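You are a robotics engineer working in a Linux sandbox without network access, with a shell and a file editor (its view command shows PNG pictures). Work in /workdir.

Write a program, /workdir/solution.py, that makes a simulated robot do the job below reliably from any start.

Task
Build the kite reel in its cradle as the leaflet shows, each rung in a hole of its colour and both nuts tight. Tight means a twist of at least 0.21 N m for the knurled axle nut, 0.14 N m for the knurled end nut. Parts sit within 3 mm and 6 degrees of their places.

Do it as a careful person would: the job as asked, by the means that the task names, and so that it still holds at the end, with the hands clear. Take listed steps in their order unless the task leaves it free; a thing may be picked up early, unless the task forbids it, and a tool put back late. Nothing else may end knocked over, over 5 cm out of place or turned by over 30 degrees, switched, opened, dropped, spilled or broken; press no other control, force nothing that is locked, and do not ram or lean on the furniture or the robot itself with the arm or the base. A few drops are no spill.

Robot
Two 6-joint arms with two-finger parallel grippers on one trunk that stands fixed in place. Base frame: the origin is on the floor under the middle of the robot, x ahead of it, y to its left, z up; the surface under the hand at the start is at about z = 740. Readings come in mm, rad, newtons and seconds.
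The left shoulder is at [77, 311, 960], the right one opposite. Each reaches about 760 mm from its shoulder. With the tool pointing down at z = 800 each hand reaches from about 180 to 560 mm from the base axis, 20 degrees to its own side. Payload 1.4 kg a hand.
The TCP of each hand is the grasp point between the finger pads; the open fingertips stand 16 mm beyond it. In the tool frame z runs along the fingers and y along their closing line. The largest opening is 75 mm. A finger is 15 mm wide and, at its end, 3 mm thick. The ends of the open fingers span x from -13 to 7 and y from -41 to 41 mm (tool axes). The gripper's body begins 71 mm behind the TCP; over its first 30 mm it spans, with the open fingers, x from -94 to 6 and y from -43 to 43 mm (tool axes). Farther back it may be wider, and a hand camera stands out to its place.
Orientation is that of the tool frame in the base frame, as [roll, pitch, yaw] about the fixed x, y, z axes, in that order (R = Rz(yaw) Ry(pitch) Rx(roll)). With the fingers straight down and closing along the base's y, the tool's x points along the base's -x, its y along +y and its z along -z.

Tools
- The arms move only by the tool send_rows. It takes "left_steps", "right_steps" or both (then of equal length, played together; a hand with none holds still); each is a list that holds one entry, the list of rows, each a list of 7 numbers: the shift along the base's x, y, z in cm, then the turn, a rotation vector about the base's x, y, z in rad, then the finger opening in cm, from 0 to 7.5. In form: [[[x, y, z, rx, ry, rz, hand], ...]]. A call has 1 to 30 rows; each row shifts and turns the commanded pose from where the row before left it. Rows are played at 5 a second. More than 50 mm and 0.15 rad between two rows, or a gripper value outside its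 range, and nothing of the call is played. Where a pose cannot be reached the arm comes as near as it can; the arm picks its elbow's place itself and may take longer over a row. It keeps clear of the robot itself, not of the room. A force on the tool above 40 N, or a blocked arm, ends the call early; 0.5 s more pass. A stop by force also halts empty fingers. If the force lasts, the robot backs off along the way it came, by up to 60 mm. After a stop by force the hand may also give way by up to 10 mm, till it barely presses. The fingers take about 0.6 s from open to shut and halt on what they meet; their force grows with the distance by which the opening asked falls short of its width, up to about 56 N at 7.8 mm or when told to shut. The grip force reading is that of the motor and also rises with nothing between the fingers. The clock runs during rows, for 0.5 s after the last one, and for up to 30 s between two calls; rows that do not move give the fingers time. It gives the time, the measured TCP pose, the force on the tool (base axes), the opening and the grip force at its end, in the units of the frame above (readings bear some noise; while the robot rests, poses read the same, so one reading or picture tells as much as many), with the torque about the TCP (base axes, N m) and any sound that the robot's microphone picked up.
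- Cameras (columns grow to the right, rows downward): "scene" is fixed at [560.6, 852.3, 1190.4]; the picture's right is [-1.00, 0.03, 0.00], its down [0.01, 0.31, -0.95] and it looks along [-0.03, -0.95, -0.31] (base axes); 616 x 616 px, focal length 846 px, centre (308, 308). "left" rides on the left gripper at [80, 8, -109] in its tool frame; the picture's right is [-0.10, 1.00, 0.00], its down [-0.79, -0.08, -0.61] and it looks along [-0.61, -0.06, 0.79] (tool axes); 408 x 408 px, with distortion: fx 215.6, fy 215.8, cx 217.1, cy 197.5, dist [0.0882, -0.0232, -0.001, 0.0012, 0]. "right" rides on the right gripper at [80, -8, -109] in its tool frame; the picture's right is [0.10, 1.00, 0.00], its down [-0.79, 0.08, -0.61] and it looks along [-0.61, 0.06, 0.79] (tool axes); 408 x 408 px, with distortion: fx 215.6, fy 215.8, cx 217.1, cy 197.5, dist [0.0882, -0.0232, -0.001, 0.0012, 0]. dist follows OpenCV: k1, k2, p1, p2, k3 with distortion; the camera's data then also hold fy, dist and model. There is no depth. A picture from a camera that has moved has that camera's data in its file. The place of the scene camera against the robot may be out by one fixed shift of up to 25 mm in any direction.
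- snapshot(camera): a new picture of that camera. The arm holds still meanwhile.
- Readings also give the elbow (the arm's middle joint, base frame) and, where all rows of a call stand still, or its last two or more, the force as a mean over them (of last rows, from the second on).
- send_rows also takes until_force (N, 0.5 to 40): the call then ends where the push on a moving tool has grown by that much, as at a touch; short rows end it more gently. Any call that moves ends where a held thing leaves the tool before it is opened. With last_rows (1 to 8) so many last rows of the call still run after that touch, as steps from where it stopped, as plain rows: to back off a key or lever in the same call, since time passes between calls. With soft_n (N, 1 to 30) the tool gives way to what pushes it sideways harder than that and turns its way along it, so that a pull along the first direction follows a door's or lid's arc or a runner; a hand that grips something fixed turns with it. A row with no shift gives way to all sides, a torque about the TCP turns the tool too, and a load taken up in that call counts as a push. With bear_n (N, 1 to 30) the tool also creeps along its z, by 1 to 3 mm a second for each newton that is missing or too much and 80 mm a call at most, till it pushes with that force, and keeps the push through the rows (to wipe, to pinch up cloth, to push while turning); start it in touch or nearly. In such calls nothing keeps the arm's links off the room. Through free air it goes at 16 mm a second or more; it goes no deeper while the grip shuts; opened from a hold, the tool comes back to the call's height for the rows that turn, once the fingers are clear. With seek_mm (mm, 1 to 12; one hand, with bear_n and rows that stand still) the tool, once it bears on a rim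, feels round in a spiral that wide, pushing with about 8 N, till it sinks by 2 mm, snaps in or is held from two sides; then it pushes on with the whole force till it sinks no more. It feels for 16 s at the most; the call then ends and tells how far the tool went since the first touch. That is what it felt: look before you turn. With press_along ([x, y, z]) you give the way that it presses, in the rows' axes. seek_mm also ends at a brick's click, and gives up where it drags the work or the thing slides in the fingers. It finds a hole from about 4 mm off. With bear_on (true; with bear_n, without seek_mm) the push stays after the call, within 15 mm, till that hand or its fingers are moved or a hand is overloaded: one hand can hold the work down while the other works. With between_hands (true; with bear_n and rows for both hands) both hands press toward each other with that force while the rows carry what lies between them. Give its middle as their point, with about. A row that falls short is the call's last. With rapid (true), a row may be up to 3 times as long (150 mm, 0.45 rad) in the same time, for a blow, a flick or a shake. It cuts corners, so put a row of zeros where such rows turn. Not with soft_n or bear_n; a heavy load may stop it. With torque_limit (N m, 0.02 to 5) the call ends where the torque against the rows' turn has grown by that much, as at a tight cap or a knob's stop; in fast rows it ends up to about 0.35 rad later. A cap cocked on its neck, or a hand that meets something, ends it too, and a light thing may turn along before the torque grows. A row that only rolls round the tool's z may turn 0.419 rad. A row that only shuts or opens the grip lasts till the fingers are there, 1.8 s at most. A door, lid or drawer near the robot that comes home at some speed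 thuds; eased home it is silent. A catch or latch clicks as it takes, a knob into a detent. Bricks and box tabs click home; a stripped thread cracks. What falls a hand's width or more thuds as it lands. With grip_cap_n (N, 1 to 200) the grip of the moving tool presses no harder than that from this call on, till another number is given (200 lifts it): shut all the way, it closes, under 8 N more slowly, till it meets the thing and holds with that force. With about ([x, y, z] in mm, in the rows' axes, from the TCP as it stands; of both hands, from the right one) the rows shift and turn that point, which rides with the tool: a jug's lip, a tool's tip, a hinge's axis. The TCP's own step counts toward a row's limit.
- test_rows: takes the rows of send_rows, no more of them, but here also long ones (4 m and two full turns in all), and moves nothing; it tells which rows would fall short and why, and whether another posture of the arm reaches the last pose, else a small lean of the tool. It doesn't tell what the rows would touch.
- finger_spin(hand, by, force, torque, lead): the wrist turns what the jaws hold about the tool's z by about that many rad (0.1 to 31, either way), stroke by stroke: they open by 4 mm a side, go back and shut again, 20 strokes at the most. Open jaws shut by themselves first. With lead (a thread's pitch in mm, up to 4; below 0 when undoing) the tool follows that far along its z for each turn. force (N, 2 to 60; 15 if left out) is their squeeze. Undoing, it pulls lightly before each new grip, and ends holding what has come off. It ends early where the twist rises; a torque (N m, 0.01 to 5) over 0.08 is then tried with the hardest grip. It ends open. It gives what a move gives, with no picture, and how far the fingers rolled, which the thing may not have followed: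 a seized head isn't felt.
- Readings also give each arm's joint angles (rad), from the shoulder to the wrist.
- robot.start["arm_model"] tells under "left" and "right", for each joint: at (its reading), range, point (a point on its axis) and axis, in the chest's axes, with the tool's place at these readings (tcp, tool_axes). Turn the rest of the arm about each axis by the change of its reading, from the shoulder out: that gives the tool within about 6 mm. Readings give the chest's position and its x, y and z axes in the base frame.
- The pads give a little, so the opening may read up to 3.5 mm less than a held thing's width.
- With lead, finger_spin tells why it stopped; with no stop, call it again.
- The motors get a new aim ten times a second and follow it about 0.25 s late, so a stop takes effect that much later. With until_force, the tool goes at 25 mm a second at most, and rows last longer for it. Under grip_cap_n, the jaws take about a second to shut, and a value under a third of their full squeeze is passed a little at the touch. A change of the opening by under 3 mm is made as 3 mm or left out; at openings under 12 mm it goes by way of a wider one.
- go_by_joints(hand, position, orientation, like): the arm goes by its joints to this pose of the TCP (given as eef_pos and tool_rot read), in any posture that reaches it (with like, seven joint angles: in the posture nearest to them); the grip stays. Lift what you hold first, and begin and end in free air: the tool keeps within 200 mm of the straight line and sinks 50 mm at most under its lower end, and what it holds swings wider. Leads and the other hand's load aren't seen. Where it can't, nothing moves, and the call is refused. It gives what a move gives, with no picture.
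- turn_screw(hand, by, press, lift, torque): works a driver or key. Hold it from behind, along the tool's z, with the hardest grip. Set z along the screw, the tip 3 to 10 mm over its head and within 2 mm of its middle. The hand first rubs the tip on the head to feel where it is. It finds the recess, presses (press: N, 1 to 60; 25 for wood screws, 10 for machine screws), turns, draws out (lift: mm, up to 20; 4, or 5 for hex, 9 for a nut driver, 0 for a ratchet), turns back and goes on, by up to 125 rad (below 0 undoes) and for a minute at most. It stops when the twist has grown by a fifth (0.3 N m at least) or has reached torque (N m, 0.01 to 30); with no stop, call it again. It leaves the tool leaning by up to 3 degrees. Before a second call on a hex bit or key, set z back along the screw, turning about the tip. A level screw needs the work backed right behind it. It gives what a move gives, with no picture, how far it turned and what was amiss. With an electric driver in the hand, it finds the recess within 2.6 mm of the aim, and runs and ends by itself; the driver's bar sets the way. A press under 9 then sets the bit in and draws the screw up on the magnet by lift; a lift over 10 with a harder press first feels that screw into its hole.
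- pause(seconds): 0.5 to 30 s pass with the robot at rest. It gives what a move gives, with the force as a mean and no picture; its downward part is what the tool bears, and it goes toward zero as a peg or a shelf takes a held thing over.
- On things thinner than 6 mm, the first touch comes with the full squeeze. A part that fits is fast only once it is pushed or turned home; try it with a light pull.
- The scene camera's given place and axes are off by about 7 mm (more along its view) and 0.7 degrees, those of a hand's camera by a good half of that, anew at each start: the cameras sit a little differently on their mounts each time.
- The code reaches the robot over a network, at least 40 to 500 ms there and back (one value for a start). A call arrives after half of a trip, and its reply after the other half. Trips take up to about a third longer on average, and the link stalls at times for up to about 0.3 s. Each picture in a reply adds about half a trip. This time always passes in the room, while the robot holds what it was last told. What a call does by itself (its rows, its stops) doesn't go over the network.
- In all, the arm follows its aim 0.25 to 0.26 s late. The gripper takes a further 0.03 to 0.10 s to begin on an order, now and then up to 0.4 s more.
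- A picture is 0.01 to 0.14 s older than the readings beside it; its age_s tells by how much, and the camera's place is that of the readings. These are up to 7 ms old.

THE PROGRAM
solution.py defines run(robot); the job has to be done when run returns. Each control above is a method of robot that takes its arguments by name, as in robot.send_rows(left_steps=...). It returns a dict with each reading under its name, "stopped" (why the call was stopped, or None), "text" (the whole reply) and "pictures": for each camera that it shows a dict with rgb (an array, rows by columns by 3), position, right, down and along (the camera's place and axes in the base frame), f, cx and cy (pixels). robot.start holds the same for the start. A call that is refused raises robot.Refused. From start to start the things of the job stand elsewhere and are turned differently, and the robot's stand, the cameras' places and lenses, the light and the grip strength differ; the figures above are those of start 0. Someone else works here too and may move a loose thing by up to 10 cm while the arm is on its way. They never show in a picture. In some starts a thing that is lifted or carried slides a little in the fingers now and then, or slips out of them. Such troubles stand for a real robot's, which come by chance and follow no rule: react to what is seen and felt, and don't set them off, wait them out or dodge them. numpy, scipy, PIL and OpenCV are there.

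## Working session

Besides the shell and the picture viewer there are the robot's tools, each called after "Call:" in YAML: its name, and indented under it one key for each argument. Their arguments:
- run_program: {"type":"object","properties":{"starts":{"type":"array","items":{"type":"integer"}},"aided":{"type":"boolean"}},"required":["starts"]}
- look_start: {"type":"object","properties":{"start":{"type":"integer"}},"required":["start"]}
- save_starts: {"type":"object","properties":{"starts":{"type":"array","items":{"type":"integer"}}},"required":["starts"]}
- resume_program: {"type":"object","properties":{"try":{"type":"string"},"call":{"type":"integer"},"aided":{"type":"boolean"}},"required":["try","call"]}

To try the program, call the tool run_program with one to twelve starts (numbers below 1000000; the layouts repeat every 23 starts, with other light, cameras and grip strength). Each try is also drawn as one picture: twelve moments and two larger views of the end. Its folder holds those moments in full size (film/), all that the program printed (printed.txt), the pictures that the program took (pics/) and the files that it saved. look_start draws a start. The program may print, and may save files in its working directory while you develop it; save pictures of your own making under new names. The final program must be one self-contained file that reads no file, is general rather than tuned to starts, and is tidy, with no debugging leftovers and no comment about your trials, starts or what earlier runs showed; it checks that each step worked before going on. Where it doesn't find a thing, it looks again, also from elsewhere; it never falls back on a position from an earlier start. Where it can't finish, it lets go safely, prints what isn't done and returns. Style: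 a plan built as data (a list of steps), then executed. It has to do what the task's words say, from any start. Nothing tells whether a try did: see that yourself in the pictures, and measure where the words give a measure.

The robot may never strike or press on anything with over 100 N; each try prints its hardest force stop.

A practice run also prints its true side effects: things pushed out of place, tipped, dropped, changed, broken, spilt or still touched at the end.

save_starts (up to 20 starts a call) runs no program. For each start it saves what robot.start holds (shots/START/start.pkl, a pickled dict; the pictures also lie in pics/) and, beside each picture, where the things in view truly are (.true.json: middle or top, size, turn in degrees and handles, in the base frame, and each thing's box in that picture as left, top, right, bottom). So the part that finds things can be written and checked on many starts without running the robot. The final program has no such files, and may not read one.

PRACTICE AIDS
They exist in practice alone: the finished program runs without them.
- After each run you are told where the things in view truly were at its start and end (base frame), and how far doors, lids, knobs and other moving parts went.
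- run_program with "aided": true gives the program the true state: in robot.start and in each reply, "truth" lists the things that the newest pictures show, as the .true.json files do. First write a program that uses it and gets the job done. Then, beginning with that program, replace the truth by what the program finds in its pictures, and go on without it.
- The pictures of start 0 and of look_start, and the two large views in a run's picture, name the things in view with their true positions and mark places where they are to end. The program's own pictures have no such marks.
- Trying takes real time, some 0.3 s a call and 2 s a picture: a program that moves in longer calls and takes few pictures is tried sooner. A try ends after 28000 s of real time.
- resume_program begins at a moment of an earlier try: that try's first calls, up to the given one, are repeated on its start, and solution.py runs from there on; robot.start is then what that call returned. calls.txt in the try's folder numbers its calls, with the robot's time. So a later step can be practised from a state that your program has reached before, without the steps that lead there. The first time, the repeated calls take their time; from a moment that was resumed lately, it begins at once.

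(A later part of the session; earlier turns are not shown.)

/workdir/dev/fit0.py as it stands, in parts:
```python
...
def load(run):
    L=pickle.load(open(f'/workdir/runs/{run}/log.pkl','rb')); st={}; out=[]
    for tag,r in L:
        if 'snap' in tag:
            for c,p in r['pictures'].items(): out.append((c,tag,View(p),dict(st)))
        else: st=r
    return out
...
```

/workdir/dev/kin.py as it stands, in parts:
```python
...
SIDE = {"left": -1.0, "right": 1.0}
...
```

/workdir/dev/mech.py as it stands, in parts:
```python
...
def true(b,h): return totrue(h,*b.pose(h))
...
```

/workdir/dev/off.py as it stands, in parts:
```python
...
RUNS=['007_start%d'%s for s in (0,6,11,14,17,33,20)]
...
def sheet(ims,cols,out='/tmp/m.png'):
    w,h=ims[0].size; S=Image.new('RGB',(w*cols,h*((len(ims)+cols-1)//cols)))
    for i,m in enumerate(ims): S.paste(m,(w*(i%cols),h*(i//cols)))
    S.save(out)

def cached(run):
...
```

```bash
cd /workdir; cat dev/exp_common.py dev/mech.py dev/e8.py; cat dev/e2.py | head -80; cat tools/tab.py tools/mont.py
```

```text
import pickle, time
class Bot:
    def __init__(s, robot):
        s.r = robot; s.last = robot.start; s.log = []
        s.cmd = {h: s.pose(h) for h in SIDE}
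        s.gap = {h: min(75., s.last[h+'_finger_gap']) for h in SIDE}
    def pose(s, h):
        return np.array(s.last[h+'_eef_pos'], float), Rot.from_euler('xyz', s.last[h+'_tool_rot']).as_matrix()
    def note(s, rep, tag=''):
        d = dict(s.last); d.update(rep); s.last = d
        s.log.append((tag, {k: v for k, v in rep.items()}))
    def move(s, h, p, R, gap=None, step=35., astep=0.12, hold=0, verbose=True, **kw):
        p0, R0 = s.cmd[h]
        p = np.array(p, float)
        if gap is not None: s.gap[h] = gap
        rv = Rot.from_matrix(R @ R0.T).as_rotvec()
        n = max(1, int(np.ceil(max(np.linalg.norm(p - p0) / step, np.linalg.norm(rv) / astep))))
        rows = [list((p - p0) / n / 10) + list(rv / n) + [s.gap[h] / 10]] * n + [[0]*6 + [s.gap[h]/10]] * hold
        for i in range(0, len(rows), 30):
            rep = s.r.send_rows(**{h + '_steps': [[[float(x) for x in r] for r in rows[i:i+30]]]}, **kw)
            s.note(rep, 'move')
        s.cmd[h] = (p, R); s.log[-1][1]['cmd']=(h,p,R)
        pm, Rm = s.pose(h)
        if verbose: print(h, 't', rep['clock'], 'to', p.round(1), 'err', (pm - p).round(1), np.degrees(Rot.from_matrix(Rm @ R.T).as_rotvec()).round(2), 'F', rep[h+'_force'], 'M', rep[h+'_moment'], 'gap', rep[h+'_finger_gap'], rep[h+'_finger_force'], rep['stopped'], list(rep.get('pictures', {})))
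        return rep
    def snap(s, cam, tag=''):
        rep = s.r.snapshot(camera=cam); s.note(rep, 'snap ' + cam + ' ' + tag); return rep
    def save(s):
        pickle.dump(s.log, open('log.pkl', 'wb'))
def aim(h, cam_pos, target):
    cam_pos=np.array(cam_pos,float); d=np.array(target,float)-cam_pos
    head=np.arctan2(d[1],d[0]); el=np.arctan2(-d[2],np.hypot(d[0],d[1]))
    R=grip_rot(head,np.radians(52.4)-el)
    return cam_pos-R@np.array([80,-8*SIDE[h],-109.]),R
CAL7={'right':(np.radians([0.2,0.37,0,-0.25,-0.86,0.28,4.11]),-np.array([4.9,3.5,0.1])),'left':(np.radians([-0.24,-0.36,0,0.07,4.13,0.64,-0.9]),np.array([16,-2.8,-6.6]))}
def toread(h,p,R):
    dq,sh=CAL7[h]; return fk(h,ik(h,np.array(p,float)-sh,R)[0]-dq)
def totrue(h,p,R):
    dq,sh=CAL7[h]; p,R=fk(h,ik(h,p,R)[0]+dq); return p+sh,R
def tmove(b,h,p,R,**kw):
    m=margin(h,np.array(p,float)-CAL7[h][1],R)
    if m[0]<0.02 or m[1]<1: print('MARGIN',m)
    rep=b.move(h,*toread(h,p,R),verbose=False,**kw)
    if rep['stopped']: b.cmd[h]=b.pose(h)
    return rep
def rep(b,h,tag):
    p,R=totrue(h,*b.pose(h)); r=b.last
    print(tag,p.round(1),'tilt %.1f'%np.degrees(np.arccos(-R[2,2])),'F',r[h+'_force'],'gap',r[h+'_finger_gap'],r[h+'_finger_force'],str(r['stopped'])[:70])
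D=np.radians
AX=np.array([570.,50,0])
def true(b,h): return totrue(h,*b.pose(h))
def tcp_for(axis_xy,z,head,ahead): return np.array([axis_xy[0]-ahead*np.cos(head),axis_xy[1]-ahead*np.sin(head),z])
def fine(b,h,p,R,tol=0.6,n=6):
    tmove(b,h,p,R)
    for i in range(n):
        e=p-true(b,h)[0]
        if np.linalg.norm(e[:2])<tol and abs(e[2])<1.5: break
        b.move(h,b.cmd[h][0]+0.7*e,b.cmd[h][1],verbose=False)
    return i
def shift(b,h,d,**kw):
    p,R=totrue(h,*b.cmd[h]); return tmove(b,h,p+np.array(d,float),R,**kw)
def grip(b,h,gap,**kw):
    return b.move(h,*b.cmd[h],gap=gap,verbose=False,**kw)
def head_to(h,xy): return np.arctan2(xy[1]-base(h)[1],xy[0]-base(h)[0])
def observe(b,h,target,dist=190,dh=0,el=15,up=22):
    head=head_to(h,target)+D(dh); cam=np.array(target,float)+dist*np.array([-np.cos(D(el))*np.cos(head),-np.cos(D(el))*np.sin(head),np.sin(D(el))])
    R=grip_rot(head,D(52.4+up-el)); tmove(b,h,cam-R@np.array([80,-8*SIDE[h],-109.]),R,gap=0)
def truth(b,cam,name,near=None):
    r=b.snap(cam); T=[t for t in r['truth'] if name in t['name']]
    if near is not None: T=sorted(T,key=lambda t:np.linalg.norm(np.array(t['centre'])[:2]-near[:2]))[:1]
    print('   truth',[(t['name'],t['centre'],t['tilt'],t['yaw']) for t in T]); return T
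def pick(b,h,xy,z,head,a,ahead,gap,cap=20,lift=40):
    R=grip_rot(head,D(a)); p=tcp_for(xy,z,head,ahead)
    tmove(b,h,p+[-20*np.cos(head),-20*np.sin(head),70],R,gap=gap); fine(b,h,p+[0,0,25],R); fine(b,h,p,R); rep(b,h,'at')
    grip(b,h,0,grip_cap_n=cap); rep(b,h,'shut')
    p1=true(b,h)[0]
    shift(b,h,[0,0,lift],step=8); rep(b,h,'lifted'); return p1
def hole(k): return AX[:2]+52*np.array([np.cos(D(k)),np.sin(D(k))])
def align(b,h,name,xy,off=(0,0)):
    for i in range(3):
        r=b.snap(h); T=sorted([t for t in r['truth'] if name in t['name']],key=lambda t:np.linalg.norm(np.array(t['centre'])-true(b,h)[0]))
        if not T: print('unseen'); return
        e=np.array(xy)[:2]+off-np.array(T[0]['centre'][:2])
        if np.linalg.norm(e)<1.1: break
        shift(b,h,[e[0],e[1],0])
    print('   aligned',T[0]['centre'],T[0]['tilt'],'err',(np.array(T[0]['centre'][:2])-np.array(xy)[:2]).round(1))
    return T[0]
def rung(b,h,src,zs,k,hd0,hd,a,off=(0,0),cap=25,ahead=2):
    src=np.array(src,float); R=grip_rot(D(hd),D(a))
    tmove(b,h,tcp_for(src,900,D(hd0),40),grip_rot(D(hd0),D(a)))
    pick(b,h,src,zs,D(hd0),a,ahead,30,cap=cap,lift=45)
    tmove(b,h,tcp_for(src,915,D(hd0),0),grip_rot(D(hd0),D(a)))
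    d=hole(k)-AX[:2]; lat=rz(D(hd))[:2,1]; side=np.sign(d@lat)
    tmove(b,h,tcp_for(hole(k)+side*lat*30,915,D(hd),50),R)
    tmove(b,h,tcp_for(hole(k),900,D(hd),ahead),R)
    fine(b,h,tcp_for(hole(k),851,D(hd),ahead),R); align(b,h,'rung',hole(k),off)
    for i in range(4):
        r=shift(b,h,[0,0,-5],step=2.5); p=true(b,h)[0]; print('   z %.1f lag %.1f'%(p[2],p[2]-totrue(h,*b.cmd[h])[0][2]),r[h+'_force'],end='')
    print(); truth(b,h,'rung',hole(k))
    grip(b,h,26); shift(b,h,[0,0,45],step=10); truth(b,h,'rung',hole(k))
    tmove(b,h,tcp_for(hole(k)+side*lat*30,915,D(hd),50),R)
def rung(b,h,src,zs,k,hd0,hd,a,cap=25,ahead=2):
    src=np.array(src,float); R=grip_rot(D(hd),D(a))
    tmove(b,h,tcp_for(src,915,D(hd0),50),grip_rot(D(hd0),D(a)),gap=30)
    R0=grip_rot(D(hd0),D(a)); p=tcp_for(src,zs,D(hd0),ahead)
    fine(b,h,p+[0,0,35],R0); fine(b,h,p,R0); grip(b,h,0,grip_cap_n=cap); shift(b,h,[0,0,45],step=8)
    tmove(b,h,tcp_for(src,915,D(hd0),0),R0)
    d=hole(k)-AX[:2]; lat=rz(D(hd))[:2,1]; side=np.sign(d@lat)
    tmove(b,h,tcp_for(hole(k)+side*lat*30,915,D(hd),50),R)
    tmove(b,h,tcp_for(hole(k),900,D(hd),ahead),R)
    for t in range(4):
        fine(b,h,tcp_for(hole(k),850,D(hd),ahead),R); align(b,h,'rung',hole(k))
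        for i in range(7):
            r=shift(b,h,[0,0,-3],step=3); p=true(b,h)[0]; lag=p[2]-totrue(h,*b.cmd[h])[0][2]
            if lag>5: break
        print('   try',t,'z %.1f lag %.1f'%(p[2],lag))
        if p[2]<839: break
    shift(b,h,[0,0,4]); grip(b,h,26); shift(b,h,[0,0,45],step=10); truth(b,h,'rung',hole(k))
    tmove(b,h,tcp_for(hole(k)+side*lat*30,915,D(hd),50),R)
def home(b,h): b.move(h, base(h)+[230,0,60], grip_rot(0,0.3),verbose=False)
def lag(b,h): return true(b,h)[0][2]-totrue(h,*b.cmd[h])[0][2]
def onto(b,h,name,xy,z,hd0,hd,a,ahead,gap,foot,cap=30,bottom=800,off=(0,0)):
    """foot: z of the part's underside at the pick"""
    xy=np.array(xy,float); R0=grip_rot(D(hd0),D(a)); R=grip_rot(D(hd),D(a))
    tmove(b,h,tcp_for(xy,900,D(hd0),60),R0,gap=gap); p=tcp_for(xy,z,D(hd0),ahead)
    fine(b,h,p+[0,0,30],R0); fine(b,h,p,R0); b.snap(h,'pre'); grip(b,h,0,grip_cap_n=cap); rep(b,h,'shut'); up=true(b,h)[0][2]-foot
    shift(b,h,[0,0,30],step=6); truth(b,h,name)
    tmove(b,h,tcp_for(xy,900,D(hd0),30),R0)
    tmove(b,h,tcp_for((xy+AX[:2])/2,1010+up,D(hd0),60),R0)
    fine(b,h,tcp_for(AX,1000+up,D(hd),ahead),R); fine(b,h,tcp_for(AX,990+up,D(hd),ahead),R); align(b,h,name,AX,off); b.snap('scene')
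    return up
def lower(b,h,up,zs,maxlag=6):
    out=[]
    for z in zs:
        c=totrue(h,*b.cmd[h])[0][2]; shift(b,h,[0,0,z+up-c],step=6); l=lag(b,h); out.append('%.0f:%.1f'%(true(b,h)[0][2]-up,l))
        if l>maxlag: break
    print('   lower',' '.join(out))
def leave(b,h,hd,gap):
    grip(b,h,gap); shift(b,h,[-12*np.cos(D(hd)),-12*np.sin(D(hd)),12],step=6); shift(b,h,[-70*np.cos(D(hd)),-70*np.sin(D(hd)),20])
def stroke(b,h,z,h0,h1,a,ahead,**kw):
    n=int(np.ceil(abs(h1-h0)/7.5)); rows=[]; p0,R0=b.cmd[h]; z0,z1=z
    for i in range(1,n+1):
        hd=D(h0+(h1-h0)*i/n); p,R=toread(h,tcp_for(AX,z0+(z1-z0)*i/n,hd,ahead),grip_rot(hd,D(a)))
        rows.append([float(x) for x in list((p-p0)/10)+list(Rot.from_matrix(R@R0.T).as_rotvec())+[b.gap[h]/10]]); p0,R0=p,R
    r=b.r.send_rows(**{h+'_steps':[rows]},**kw); b.note(r,'move'); b.cmd[h]=(p0,R0); b.log[-1][1]['cmd']=(h,p0,R0)
    if r['stopped']: b.cmd[h]=b.pose(h)
    return r
def run(robot):
    b = Bot(robot); h='right'; a=53; ah=7; b.gap[h]=0
    shift(b,h,[0,0,6]); grip(b,h,36); b.cmd[h]=b.pose(h)
    z=988; n=0
    stroke(b,h,(z,z),34,66,a,ah)
    for i in range(50):
        z=max(980,988-0.19*i)
        fine(b,h,tcp_for(AX,z,D(66),ah),grip_rot(D(66),D(a)),n=2); grip(b,h,0,grip_cap_n=27); g=b.last[h+'_finger_gap']; f=b.last[h+'_finger_force'];m0=b.last[h+'_moment']
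        r=stroke(b,h,(z-1,z-2),66,2,a,ah); p,R=true(b,h); hd=np.degrees(np.arctan2(R[1,2],R[0,2]))
        if i%8==0 or r[h+'_moment'][2]>0.13:
            s=b.snap('scene'); T=[t for t in s['truth'] if 'end nut' in t['name']]
            print(i,g,f,p.round(1),'hd %.1f'%hd,'Mz',m0[2],r[h+'_moment'],r[h+'_force'],[(t['centre'][2],t['yaw']) for t in T],r['stopped'],[l for l in r['text'].split('\n') if 'sound' in l or 'micro' in l])
        if r[h+'_moment'][2]>0.17: n+=1
        grip(b,h,36); stroke(b,h,(z,z),2,66,a,ah)
        if n>=3: break
    leave(b,h,66,45); home(b,h)
    b.save()
def run(robot):
    b = Bot(robot)
    rng = np.random.default_rng(1)
    C = np.array([585., 35., 800.])
    for h in ('right', 'left'):
        home = b.cmd[h]
        n = 0
        B = base(h); h0 = np.arctan2(C[1]-B[1], C[0]-B[0])
        b.move(h, B + rz(h0) @ [330, 0, 0], grip_rot(h0, 0.3))
        while n < 24:
            tilt = rng.uniform(0, 1.0); head = h0 + rng.uniform(-0.7, 0.7); roll = rng.uniform(-0.4, 0.4) * (n % 2)
            R = grip_rot(head, tilt, roll)
            dist = rng.uniform(190, 330)
            camR = R @ np.array([[0.097*SIDE[h], 0.995, 0], [-0.787, 0.077*SIDE[h], -0.612], [-0.61, 0.06*SIDE[h], 0.79]]).T
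            d = np.array([rng.uniform(-0.35, 0.35), rng.uniform(-0.55, -0.3), 1]); d /= np.linalg.norm(d)
            p = C - camR @ d * dist - R @ np.array([80, -8*SIDE[h], -109.])
            m, sl = margin(h, p, R)
            if m < 0.1 or sl < 8 or p[2] < 870 or (np.hypot(*(p-C)[:2]) < 95) or (rz(-h0)@(p-C))[0]>-80: continue
            b.move(h, p, R); b.snap(h); n += 1
            if n % 6 == 0:
                for dd in ([15, 0, 0], [0, 15, 0], [0, -15, 0], [0, 0, 15], [0,0,-15]):
                    if n != 12: break
                    b.move(h, p + rz(h0) @ dd, R); b.move(h, p, R); b.snap(h, 'rep')
        b.move(h, B + rz(h0) @ [330, 0, 0], grip_rot(h0, 0.3))
        b.move(h, B + np.array([250, 0, 30]), grip_rot(0, 0.1))
    b.snap('scene')
    b.save()
import json,pickle,numpy as np,sys
for s in range(int(sys.argv[1]),int(sys.argv[2])):
    T={}
    for c in ['scene','left','right']:
        for t in json.load(open(f'shots/{s}/pics/000_{c}.true.json'))['things']:
            T[(t['name'],tuple(t['centre']))]=t
    d=pickle.load(open(f'shots/{s}/start.pkl','rb'))
    print('==',s,'L',d['left_eef_pos'],'R',d['right_eef_pos'],'cam',d['pictures']['scene']['position'],d['pictures']['scene']['f'], 'chest',d['chest position'])
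    r=[t for t in T.values() if 'rung' in t['name']]
    print('  rungs',len(r),np.mean([t['centre'] for t in r],0).round(),r[0]['yaw'],r[0]['size'], end=' ')
    for t in T.values():
        if 'rung' not in t['name']:
            print('|',t['name'].replace('knurled ',''),[int(x) for x in t['centre']],('TILT%d'%t['tilt'] if t['tilt'] else ''),end='')
    print()
import sys
from PIL import Image, ImageDraw
def mont(files,cols,out,size=None,labels=None):
    ims=[Image.open(f).convert('RGB') for f in files]
    if size: ims=[i.resize((size,int(size*i.height/i.width)),Image.LANCZOS) for i in ims]
    w=max(i.width for i in ims);h=max(i.height for i in ims)
    rows=(len(ims)+cols-1)//cols
    M=Image.new('RGB',(w*cols,h*rows))
    for k,i in enumerate(ims):
        M.paste(i,((k%cols)*w,(k//cols)*h))
        ImageDraw.Draw(M).text(((k%cols)*w+3,(k//cols)*h+3),labels[k] if labels else files[k][-30:],fill=(255,255,0))
    M.save(out)
if __name__=='__main__':
    mont(sys.argv[4:],int(sys.argv[2]),sys.argv[1],int(sys.argv[3]) or None)
```

View /workdir/start0/pics/000_scene.png

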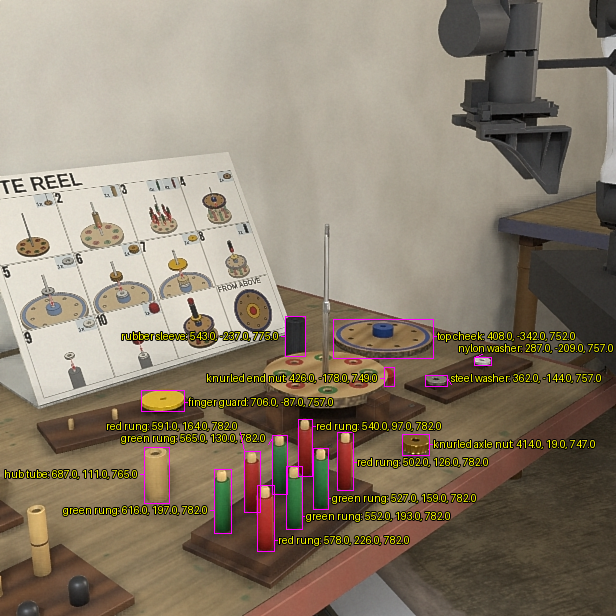

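```bash
cd /workdir; ls runs/007_start0 runs/007_start0/pics | head -100; cat shots/7/pics/000_scene.true.json | head -c 2500
```

```text
runs/007_start0:
calls.txt
film
film.png
log.pkl
pics
printed.txt
solution.py

runs/007_start0/pics:
000_left.json
000_left.png
000_right.json
000_right.png
000_scene.json
000_scene.png
006_right.json
006_right.png
008_right.json
008_right.png
011_right.json
011_right.png
013_right.json
013_right.png
016_right.json
016_right.png
018_right.json
018_right.png
020_right.json
020_right.png
023_right.json
023_right.png
025_right.json
025_right.png
028_right.json
028_right.png
030_right.json
030_right.png
032_right.json
032_right.png
035_right.json
035_right.png
037_right.json
037_right.png
043_left.json
043_left.png
046_left.json
046_left.png
048_left.json
048_left.png
051_left.json
051_left.png
053_left.json
053_left.png
055_left.json
055_left.png
058_left.json
058_left.png
060_left.json
060_left.png
063_left.json
063_left.png
065_left.json
065_left.png
067_left.json
067_left.png
070_left.json
070_left.png
072_left.json
072_left.png
076_scene.json
076_scene.png
079_left.json
079_left.png
086_right.json
086_right.png
092_left.json
092_left.png
098_right.json
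098_right.png
104_right.json
104_right.png
110_right.json
110_right.png
116_left.json
116_left.png
122_right.json
122_right.png
{"time_s": 0.0, "things": [{"name": "red rung", "centre": [454.0, 353.0, 782.0], "size": [14.0, 14.0, 67.0], "yaw": -102.0, "tilt": 0, "foot_top_z": [748.0, 815.0], "box": [144, 278, 155, 318]}, {"name": "green rung", "centre": [445.0, 312.0, 782.0], "size": [14.0, 14.0, 67.0], "yaw": -102.0, "tilt": 0, "foot_top_z": [748.0, 815.0], "box": [139, 285, 151, 327]}, {"name": "red rung", "centre": [427.0, 230.0, 782.0], "size": [14.0, 14.0, 67.0], "yaw": -102.0, "tilt": 0, "foot_top_z": [748.0, 815.0], "box": [129, 302, 142, 347]}, {"name": "green rung", "centre": [483.0, 261.0, 782.0], "size": [14.0, 14.0, 67.0], "yaw": -102.0, "tilt": 0, "foot_top_z": [748.0, 815.0], "box": [171, 293, 183, 337]}, {"name": "red rung", "centre": [492.0, 302.0, 782.0], "size": [14.0, 14.0, 67.0], "yaw": -102.0, "tilt": 0, "foot_top_z": [748.0, 815.0], "box": [174, 285, 186, 327]}, {"name": "green rung", "centre": [436.0, 271.0, 782.0], "size": [14.0, 14.0, 67.0], "yaw": -102.0, "tilt": 0, "foot_top_z": [748.0, 815.0], "box": [134, 293, 147, 337]}, {"name": "red rung", "centre": [474.0, 220.0, 782.0], "size": [14.0, 14.0, 67.0], "yaw": -102.0, "tilt": 0, "foot_top_z": [748.0, 815.0], "box": [167, 302, 179, 347]}, {"name": "green rung", "centre": [501.0, 343.0, 782.0], "size": [14.0, 14.0, 67.0], "yaw": -102.0, "tilt": 0, "foot_top_z": [748.0, 815.0], "box": [177, 278, 188, 318]}, {"name": "top cheek", "centre": [681.0, -154.0, 752.0], "size": [150.0, 150.0, 23.0], "yaw": -98.0, "tilt": 0, "foot_top_z": [740.0, 763.0], "box": [361, 429, 524, 515]}, {"name": "hub tube", "centre": [712.0, 125.0, 765.0], "size": [21.0, 21.0, 50.0], "yaw": 72.0, "tilt": 0, "foot_top_z": [740.0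, 790.0], "box": [363, 328, 382, 371]}, {"name": "steel washer", "centre": [481.0, -115.0, 757.0], "size": [27.0, 27.0, 4.0], "yaw": -93.0, "tilt": 0, "foot_top_z": [755.0, 759.0], "box": [208, 453, 238, 471]}, {"name": "finger guard", "centre": [625.0, 255.0, 757.0], "size": [51.0, 51.0, 5.0], "yaw": -91.0, "tilt": 0, "foot_top_z": [755.0, 760.0], "box": [262, 322, 299, 336]}, {"name": "rubber sleeve", "centre": [758.0, 342.0, 775.0], "size": [27.0, 27.0, 70.0], "yaw": -146.0, "tilt": 0, "foot_top_z": [740.0, 810.0], "box": [342, 270, 362, 319]}, {"name": "nylon washer", "centre": [477.0, -215.0, 757.0], "size": [21.0, 21.0, 4.0], "yaw": -93.0, "tilt": 0, "foot_top_z": [755.0, 759.0], "box": [224, 510, 252, 529]}, {"name": "knurled axle nut", "centre": [561.0, -264.0, 747.0], "size": [29.0, 29.0, 14.0], "yaw": -
```

```bash
cd /workdir; cat runs/007_start0/solution.py | sed -n '/^def run/,$p'; python -c "
import sys; sys.path.insert(0,'dev')
from off import *
for r in RUNS:
    info,M,V,disc=cached(r); print(r,info['lay'],info['C'],[v.tag[5:] for v in V if 'cal' not in v.tag and 'fingers' not in v.tag])
info,M,V,disc=cached('007_start14')
ims=[Image.fromarray(v.rgb) for v in V if 'survey' in v.tag]
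sheet(ims[:12],4)
"
```

```text
def run(robot):
    b = Bot(robot)
    T = robot.start['truth']; tc=[t for t in T if t['name']=='top cheek'][0]['centre']
    lay,xy=min(LAYOUTS.items(),key=lambda kv:np.hypot(kv[0][0]-tc[0],kv[0][1]-tc[1]))[1]
    C=np.array(xy+[793.]); b.log.append(('info',dict(lay=lay,C=C,start=robot.start)))
    mv=lambda h,p,R,**k: b.move(h,p,R,verbose=False,**k)
    for h in SIDE: mv(h, base(h)+[230,0,60], grip_rot(0,0.3))
    for h in ('right','left'):
        s=SIDE[h]; B=base(h)
        R=grip_rot(0,1.2); mv(h,B+[430,0,130],R)
        for g in (75,36,0): mv(h,B+[430,0,130],R,gap=g,hold=2); b.snap(h,'fingers')
        for psi,r,a in ((0.0,380,.2),(0.1,500,.55),(0.55,520,.6),(0.55,380,.2)):
            mv(h,B+rz(s*psi)@[r,0,70],grip_rot(s*psi,a)); b.snap(h,'survey')
        h0=np.arctan2(C[1]-B[1],C[0]-B[0])
        for el,dh,dist,up,roll in ((55,0,260,28,0),(50,-25,230,25,.3),(35,-25,210,28,-.3),(28,0,200,24,0),(30,25,210,28,.3),(45,25,230,25,-.3),(38,0,200,30,0)):
            head=h0+np.radians(dh); el=np.radians(el)
            cam=C+dist*np.array([-np.cos(el)*np.cos(head),-np.cos(el)*np.sin(el*0+head),np.sin(el)])
            R=grip_rot(head,np.radians(52.4+up)-el,roll); p=cam-R@np.array([80,-8*s,-109.])
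            m=margin(h,p,R)
            if m[0]<0.05 or m[1]<5: continue
            mv(h,p,R); b.snap(h,'cal')
        mv(h,B+rz(h0)@[380,0,70],grip_rot(h0,0.4))
        mv(h, base(h)+[230,0,60], grip_rot(0,0.3))
    b.snap('scene','scene')
    for t in T:
        if 'rung' in t['name'] and t is not T[0]: continue
        c=np.array(t['centre']); h=min(SIDE,key=lambda h:np.linalg.norm((c-base(h))[:2])); B=base(h)
        head=np.arctan2(c[1]-B[1],c[0]-B[0]); r=np.linalg.norm((c-B)[:2])
        for a in (25,35,45,55,65):
            R=grip_rot(head,np.radians(a)); p=c+rz(head)@[-55,0,0]; p[2]=865
            if margin(h,p,R)[1]>5: break
        d=rz(-head)@(C-p)
        if (abs(d[1])<110 and d[0]<60) or margin(h,p,R)[1]<5 or margin(h,p,R)[0]<0.02: continue
        up=B+rz(head)@[min(r-55,480),0,80]
        mv(h,up,grip_rot(head,0.7)); mv(h,p,R,gap=50); b.snap(h,'near '+t['name']); mv(h,up,grip_rot(head,0.7))
        if abs(d[1])<260 or True: mv(h,B+rz(head)@[300,0,70],grip_rot(head,0.4))
    b.save()
007_start0 0 [510. -85. 793.] ['right survey', 'right survey', 'right survey', 'right survey', 'left survey', 'left survey', 'left survey', 'left survey', 'left near red rung', 'right near top cheek', 'left near hub tube', 'right near steel washer', 'right near rubber sleeve', 'right near nylon washer', 'left near knurled axle nut', 'right near knurled end nut']
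007_start6 6 [ 570. -150.  793.] ['right survey', 'right survey', 'right survey', 'right survey', 'left survey', 'left survey', 'left survey', 'left survey', 'left near red rung', 'right near top cheek', 'right near steel washer', 'left near finger guard', 'right near rubber sleeve', 'right near nylon washer', 'right near knurled axle nut', 'right near knurled end nut']
007_start11 11 [620.  50. 793.] ['right survey', 'right survey', 'right survey', 'right survey', 'left survey', 'left survey', 'left survey', 'left survey', 'left near red rung', 'right near top cheek', 'left near hub tube', 'right near steel washer', 'left near finger guard', 'left near rubber sleeve', 'right near nylon washer', 'right near knurled axle nut', 'right near knurled end nut']
007_start14 14 [620.   0. 793.] ['right survey', 'right survey', 'right survey', 'right survey', 'left survey', 'left survey', 'left survey', 'left survey', 'left near red rung', 'right near top cheek', 'left near hub tube', 'right near steel washer', 'left near finger guard', 'right near rubber sleeve', 'right near nylon washer', 'right near knurled axle nut', 'right near knurled end nut']
007_start17 17 [ 620. -100.  793.] ['right survey', 'right survey', 'right survey', 'right survey', 'left survey', 'left survey', 'left survey', 'left survey', 'left near red rung', 'right near top cheek', 'left near hub tube', 'right near steel washer', 'left near finger guard', 'left near rubber sleeve', 'right near nylon washer', 'right near knurled end nut']
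007_start33 10 [620.   0. 793.] ['right survey', 'right survey', 'right survey', 'right survey', 'left survey', 'left survey', 'left survey', 'left survey', 'left near red rung', 'right near top cheek', 'left near hub tube', 'right near steel washer', 'left near finger guard', 'left near rubber sleeve', 'right near nylon washer', 'right near knurled axle nut', 'right near knurled end nut']
007_start20 20 [620.   0. 793.] ['right survey', 'right survey', 'right survey', 'right survey', 'left survey', 'left survey', 'left survey', 'left survey', 'left near red rung', 'right near top cheek', 'left near hub tube', 'right near steel washer', 'left near finger guard', 'left near rubber sleeve', 'right near nylon washer', 'right near knurled axle nut', 'right near knurled end nut']
```

View /tmp/m.png

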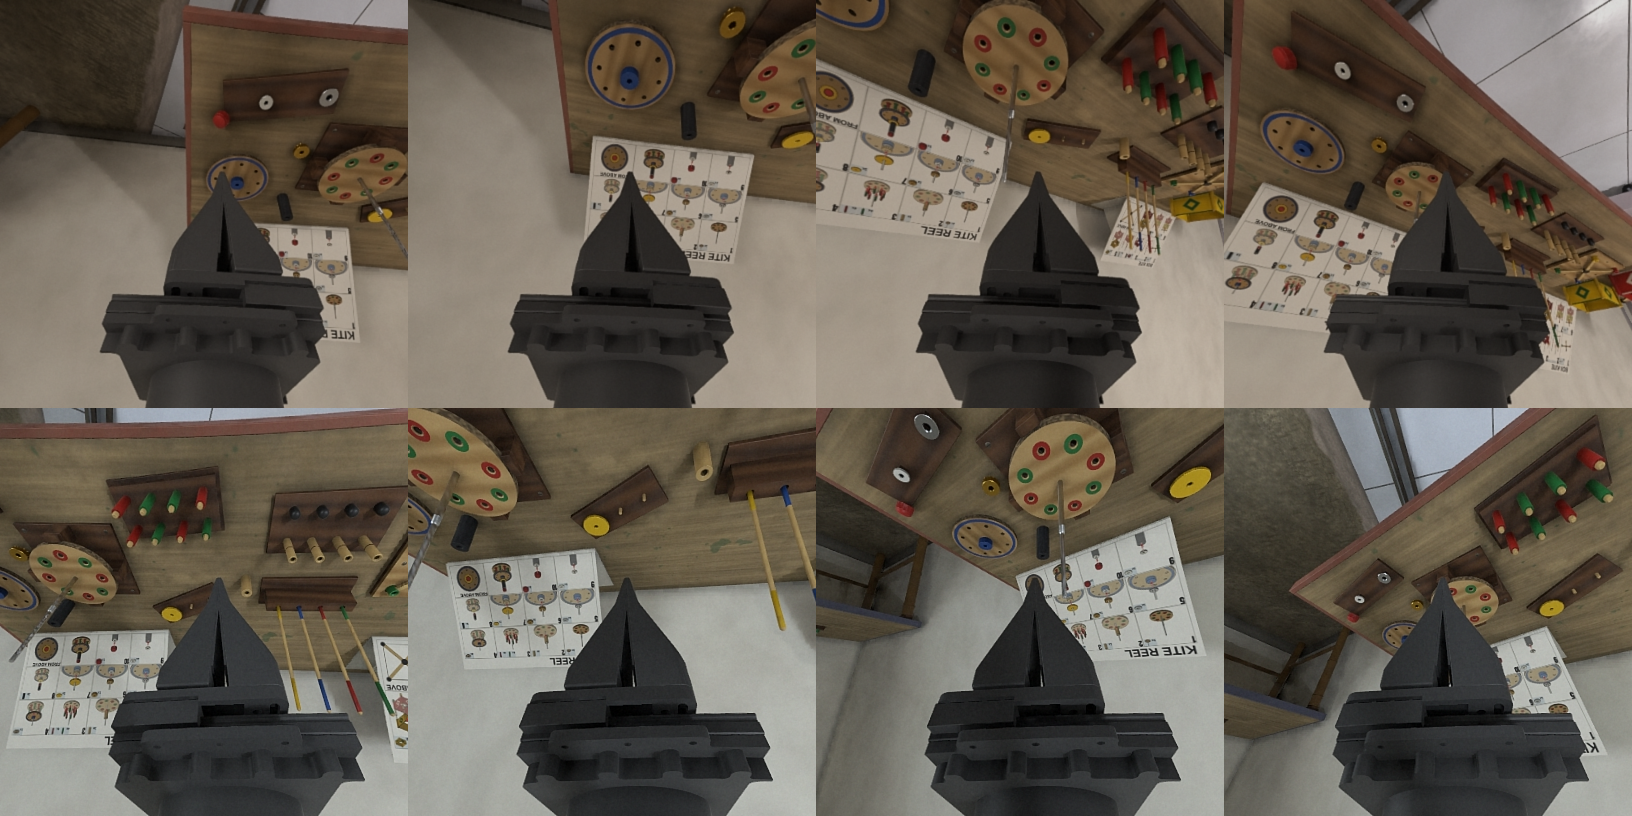

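```bash
cd /workdir; cat > /tmp/t.py <<'E'
import sys; sys.path.insert(0,'dev')
from off import *
import json
P={}
for s in range(40):
    for c in ['scene','left','right']:
        for t in json.load(open(f'shots/{s}/pics/000_{c}.true.json'))['things']:
            P.setdefault(t['name'],set()).add(tuple(t['centre']))
for k,v in P.items():
    v=np.array(list(v)); print(k,len(v),v.min(0),v.max(0))
ims=[]
for r in RUNS:
    info,M,V,disc=cached(r)
    for h in SIDE: print(r,h,M[h].errors[6:9],np.degrees(M[h].errors[:6]))
    for v in V:
        if 'fingers' in v.tag and v.gap>60: ims.append(Image.fromarray(v.rgb).resize((220,220)))
sheet(ims,7)
p=info['start']['pictures']['left']; print({k:v for k,v in p.items() if k!='rgb'}); print(info['start'].keys())
E
python /tmp/t.py
```

```text
red rung 94 [407.  29. 782.] [591. 361. 782.]
green rung 95 [419.  66. 782.] [616. 360. 782.]
top cheek 23 [ 408. -378.  752.] [ 757. -147.  752.]
hub tube 24 [ 396. -115.  765.] [768. 349. 773.]
steel washer 23 [ 362. -286.  757.] [559. -82. 757.]
finger guard 24 [623. -87. 757.] [795. 267. 757.]
rubber sleeve 23 [ 386. -237.  775.] [802. 391. 775.]
nylon washer 23 [ 287. -386.  757.] [ 546. -179.  757.]
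knurled axle nut 24 [ 392. -347.  747.] [764.  78. 752.]
knurled end nut 23 [ 377. -374.  749.] [606.  84. 757.]
007_start0 left [12.52  7.14  0.78] [-0.82  0.41 -0.03  0.31  0.18 -1.58]
007_start0 right [ 27.52  -4.76 -18.19] [ 0.53 -2.77  1.74  4.58  0.3  -2.52]
007_start6 left [-17.74  -0.99   6.  ] [-0.53  0.87 -0.67 -4.28 -2.35  0.67]
007_start6 right [24.19 -4.58 -7.5 ] [-0.57  0.42 -0.55  6.44 -2.07 -0.61]
007_start11 left [20.3  -0.82  2.42] [-0.57  1.53 -1.13  6.45 -2.2  -0.9 ]
007_start11 right [-7.15  7.36  2.16] [ 0.46  0.25 -0.19 -1.83  2.62 -2.79]
007_start14 left [9.15 2.36 1.21] [ 0.8   1.03 -1.02  2.93  2.12 -2.73]
007_start14 right [5.6  0.54 1.62] [-0.    0.55 -0.34  1.32  0.34 -0.41]
007_start17 left [-5.66 -7.56  3.74] [ 0.69  0.87 -0.9  -0.33 -0.34  3.45]
007_start17 right [-15.67   0.76   6.35] [ 0.13  0.41 -0.25 -3.54  0.31 -4.4 ]
007_start33 left [ 2.92 -0.38  1.12] [-0.24  0.52 -0.6   0.74 -1.82 -6.4 ]
007_start33 right [-7.84  1.51  2.48] [-0.22  0.69 -0.69 -1.8   0.2   0.11]
007_start20 left [-6.28 -2.98  3.83] [-0.2   0.59 -0.62 -1.1  -1.22  1.84]
007_start20 right [-8.36 -5.7   2.42] [-0.16  0.59 -0.86 -1.74 -1.48  2.41]
{'position': array([ 251.5,  224.1, 1107.4]), 'right': array([0.1 , 0.99, 0.  ]), 'down': array([ 0.79, -0.08,  0.61]), 'along': array([ 0.61, -0.06, -0.79]), 'f': 215.6, 'cx': 217.1, 'cy': 197.5, 'fy': 215.8, 'dist': array([ 0.09, -0.02, -0.  ,  0.  ,  0.  ]), 'model': 'radial', 'age_s': 0.092}
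dict_keys(['stopped', 'text', 'clock', 'left_eef_pos', 'left_tool_rot', 'left_force', 'left_moment', 'left_finger_gap', 'left_finger_force', 'left_joint angles', 'left_elbow', 'right_eef_pos', 'right_tool_rot', 'right_force', 'right_moment', 'right_finger_gap', 'right_finger_force', 'right_joint angles', 'right_elbow', 'chest position', 'chest axes', 'truth', 'pictures', 'arm_model'])
```

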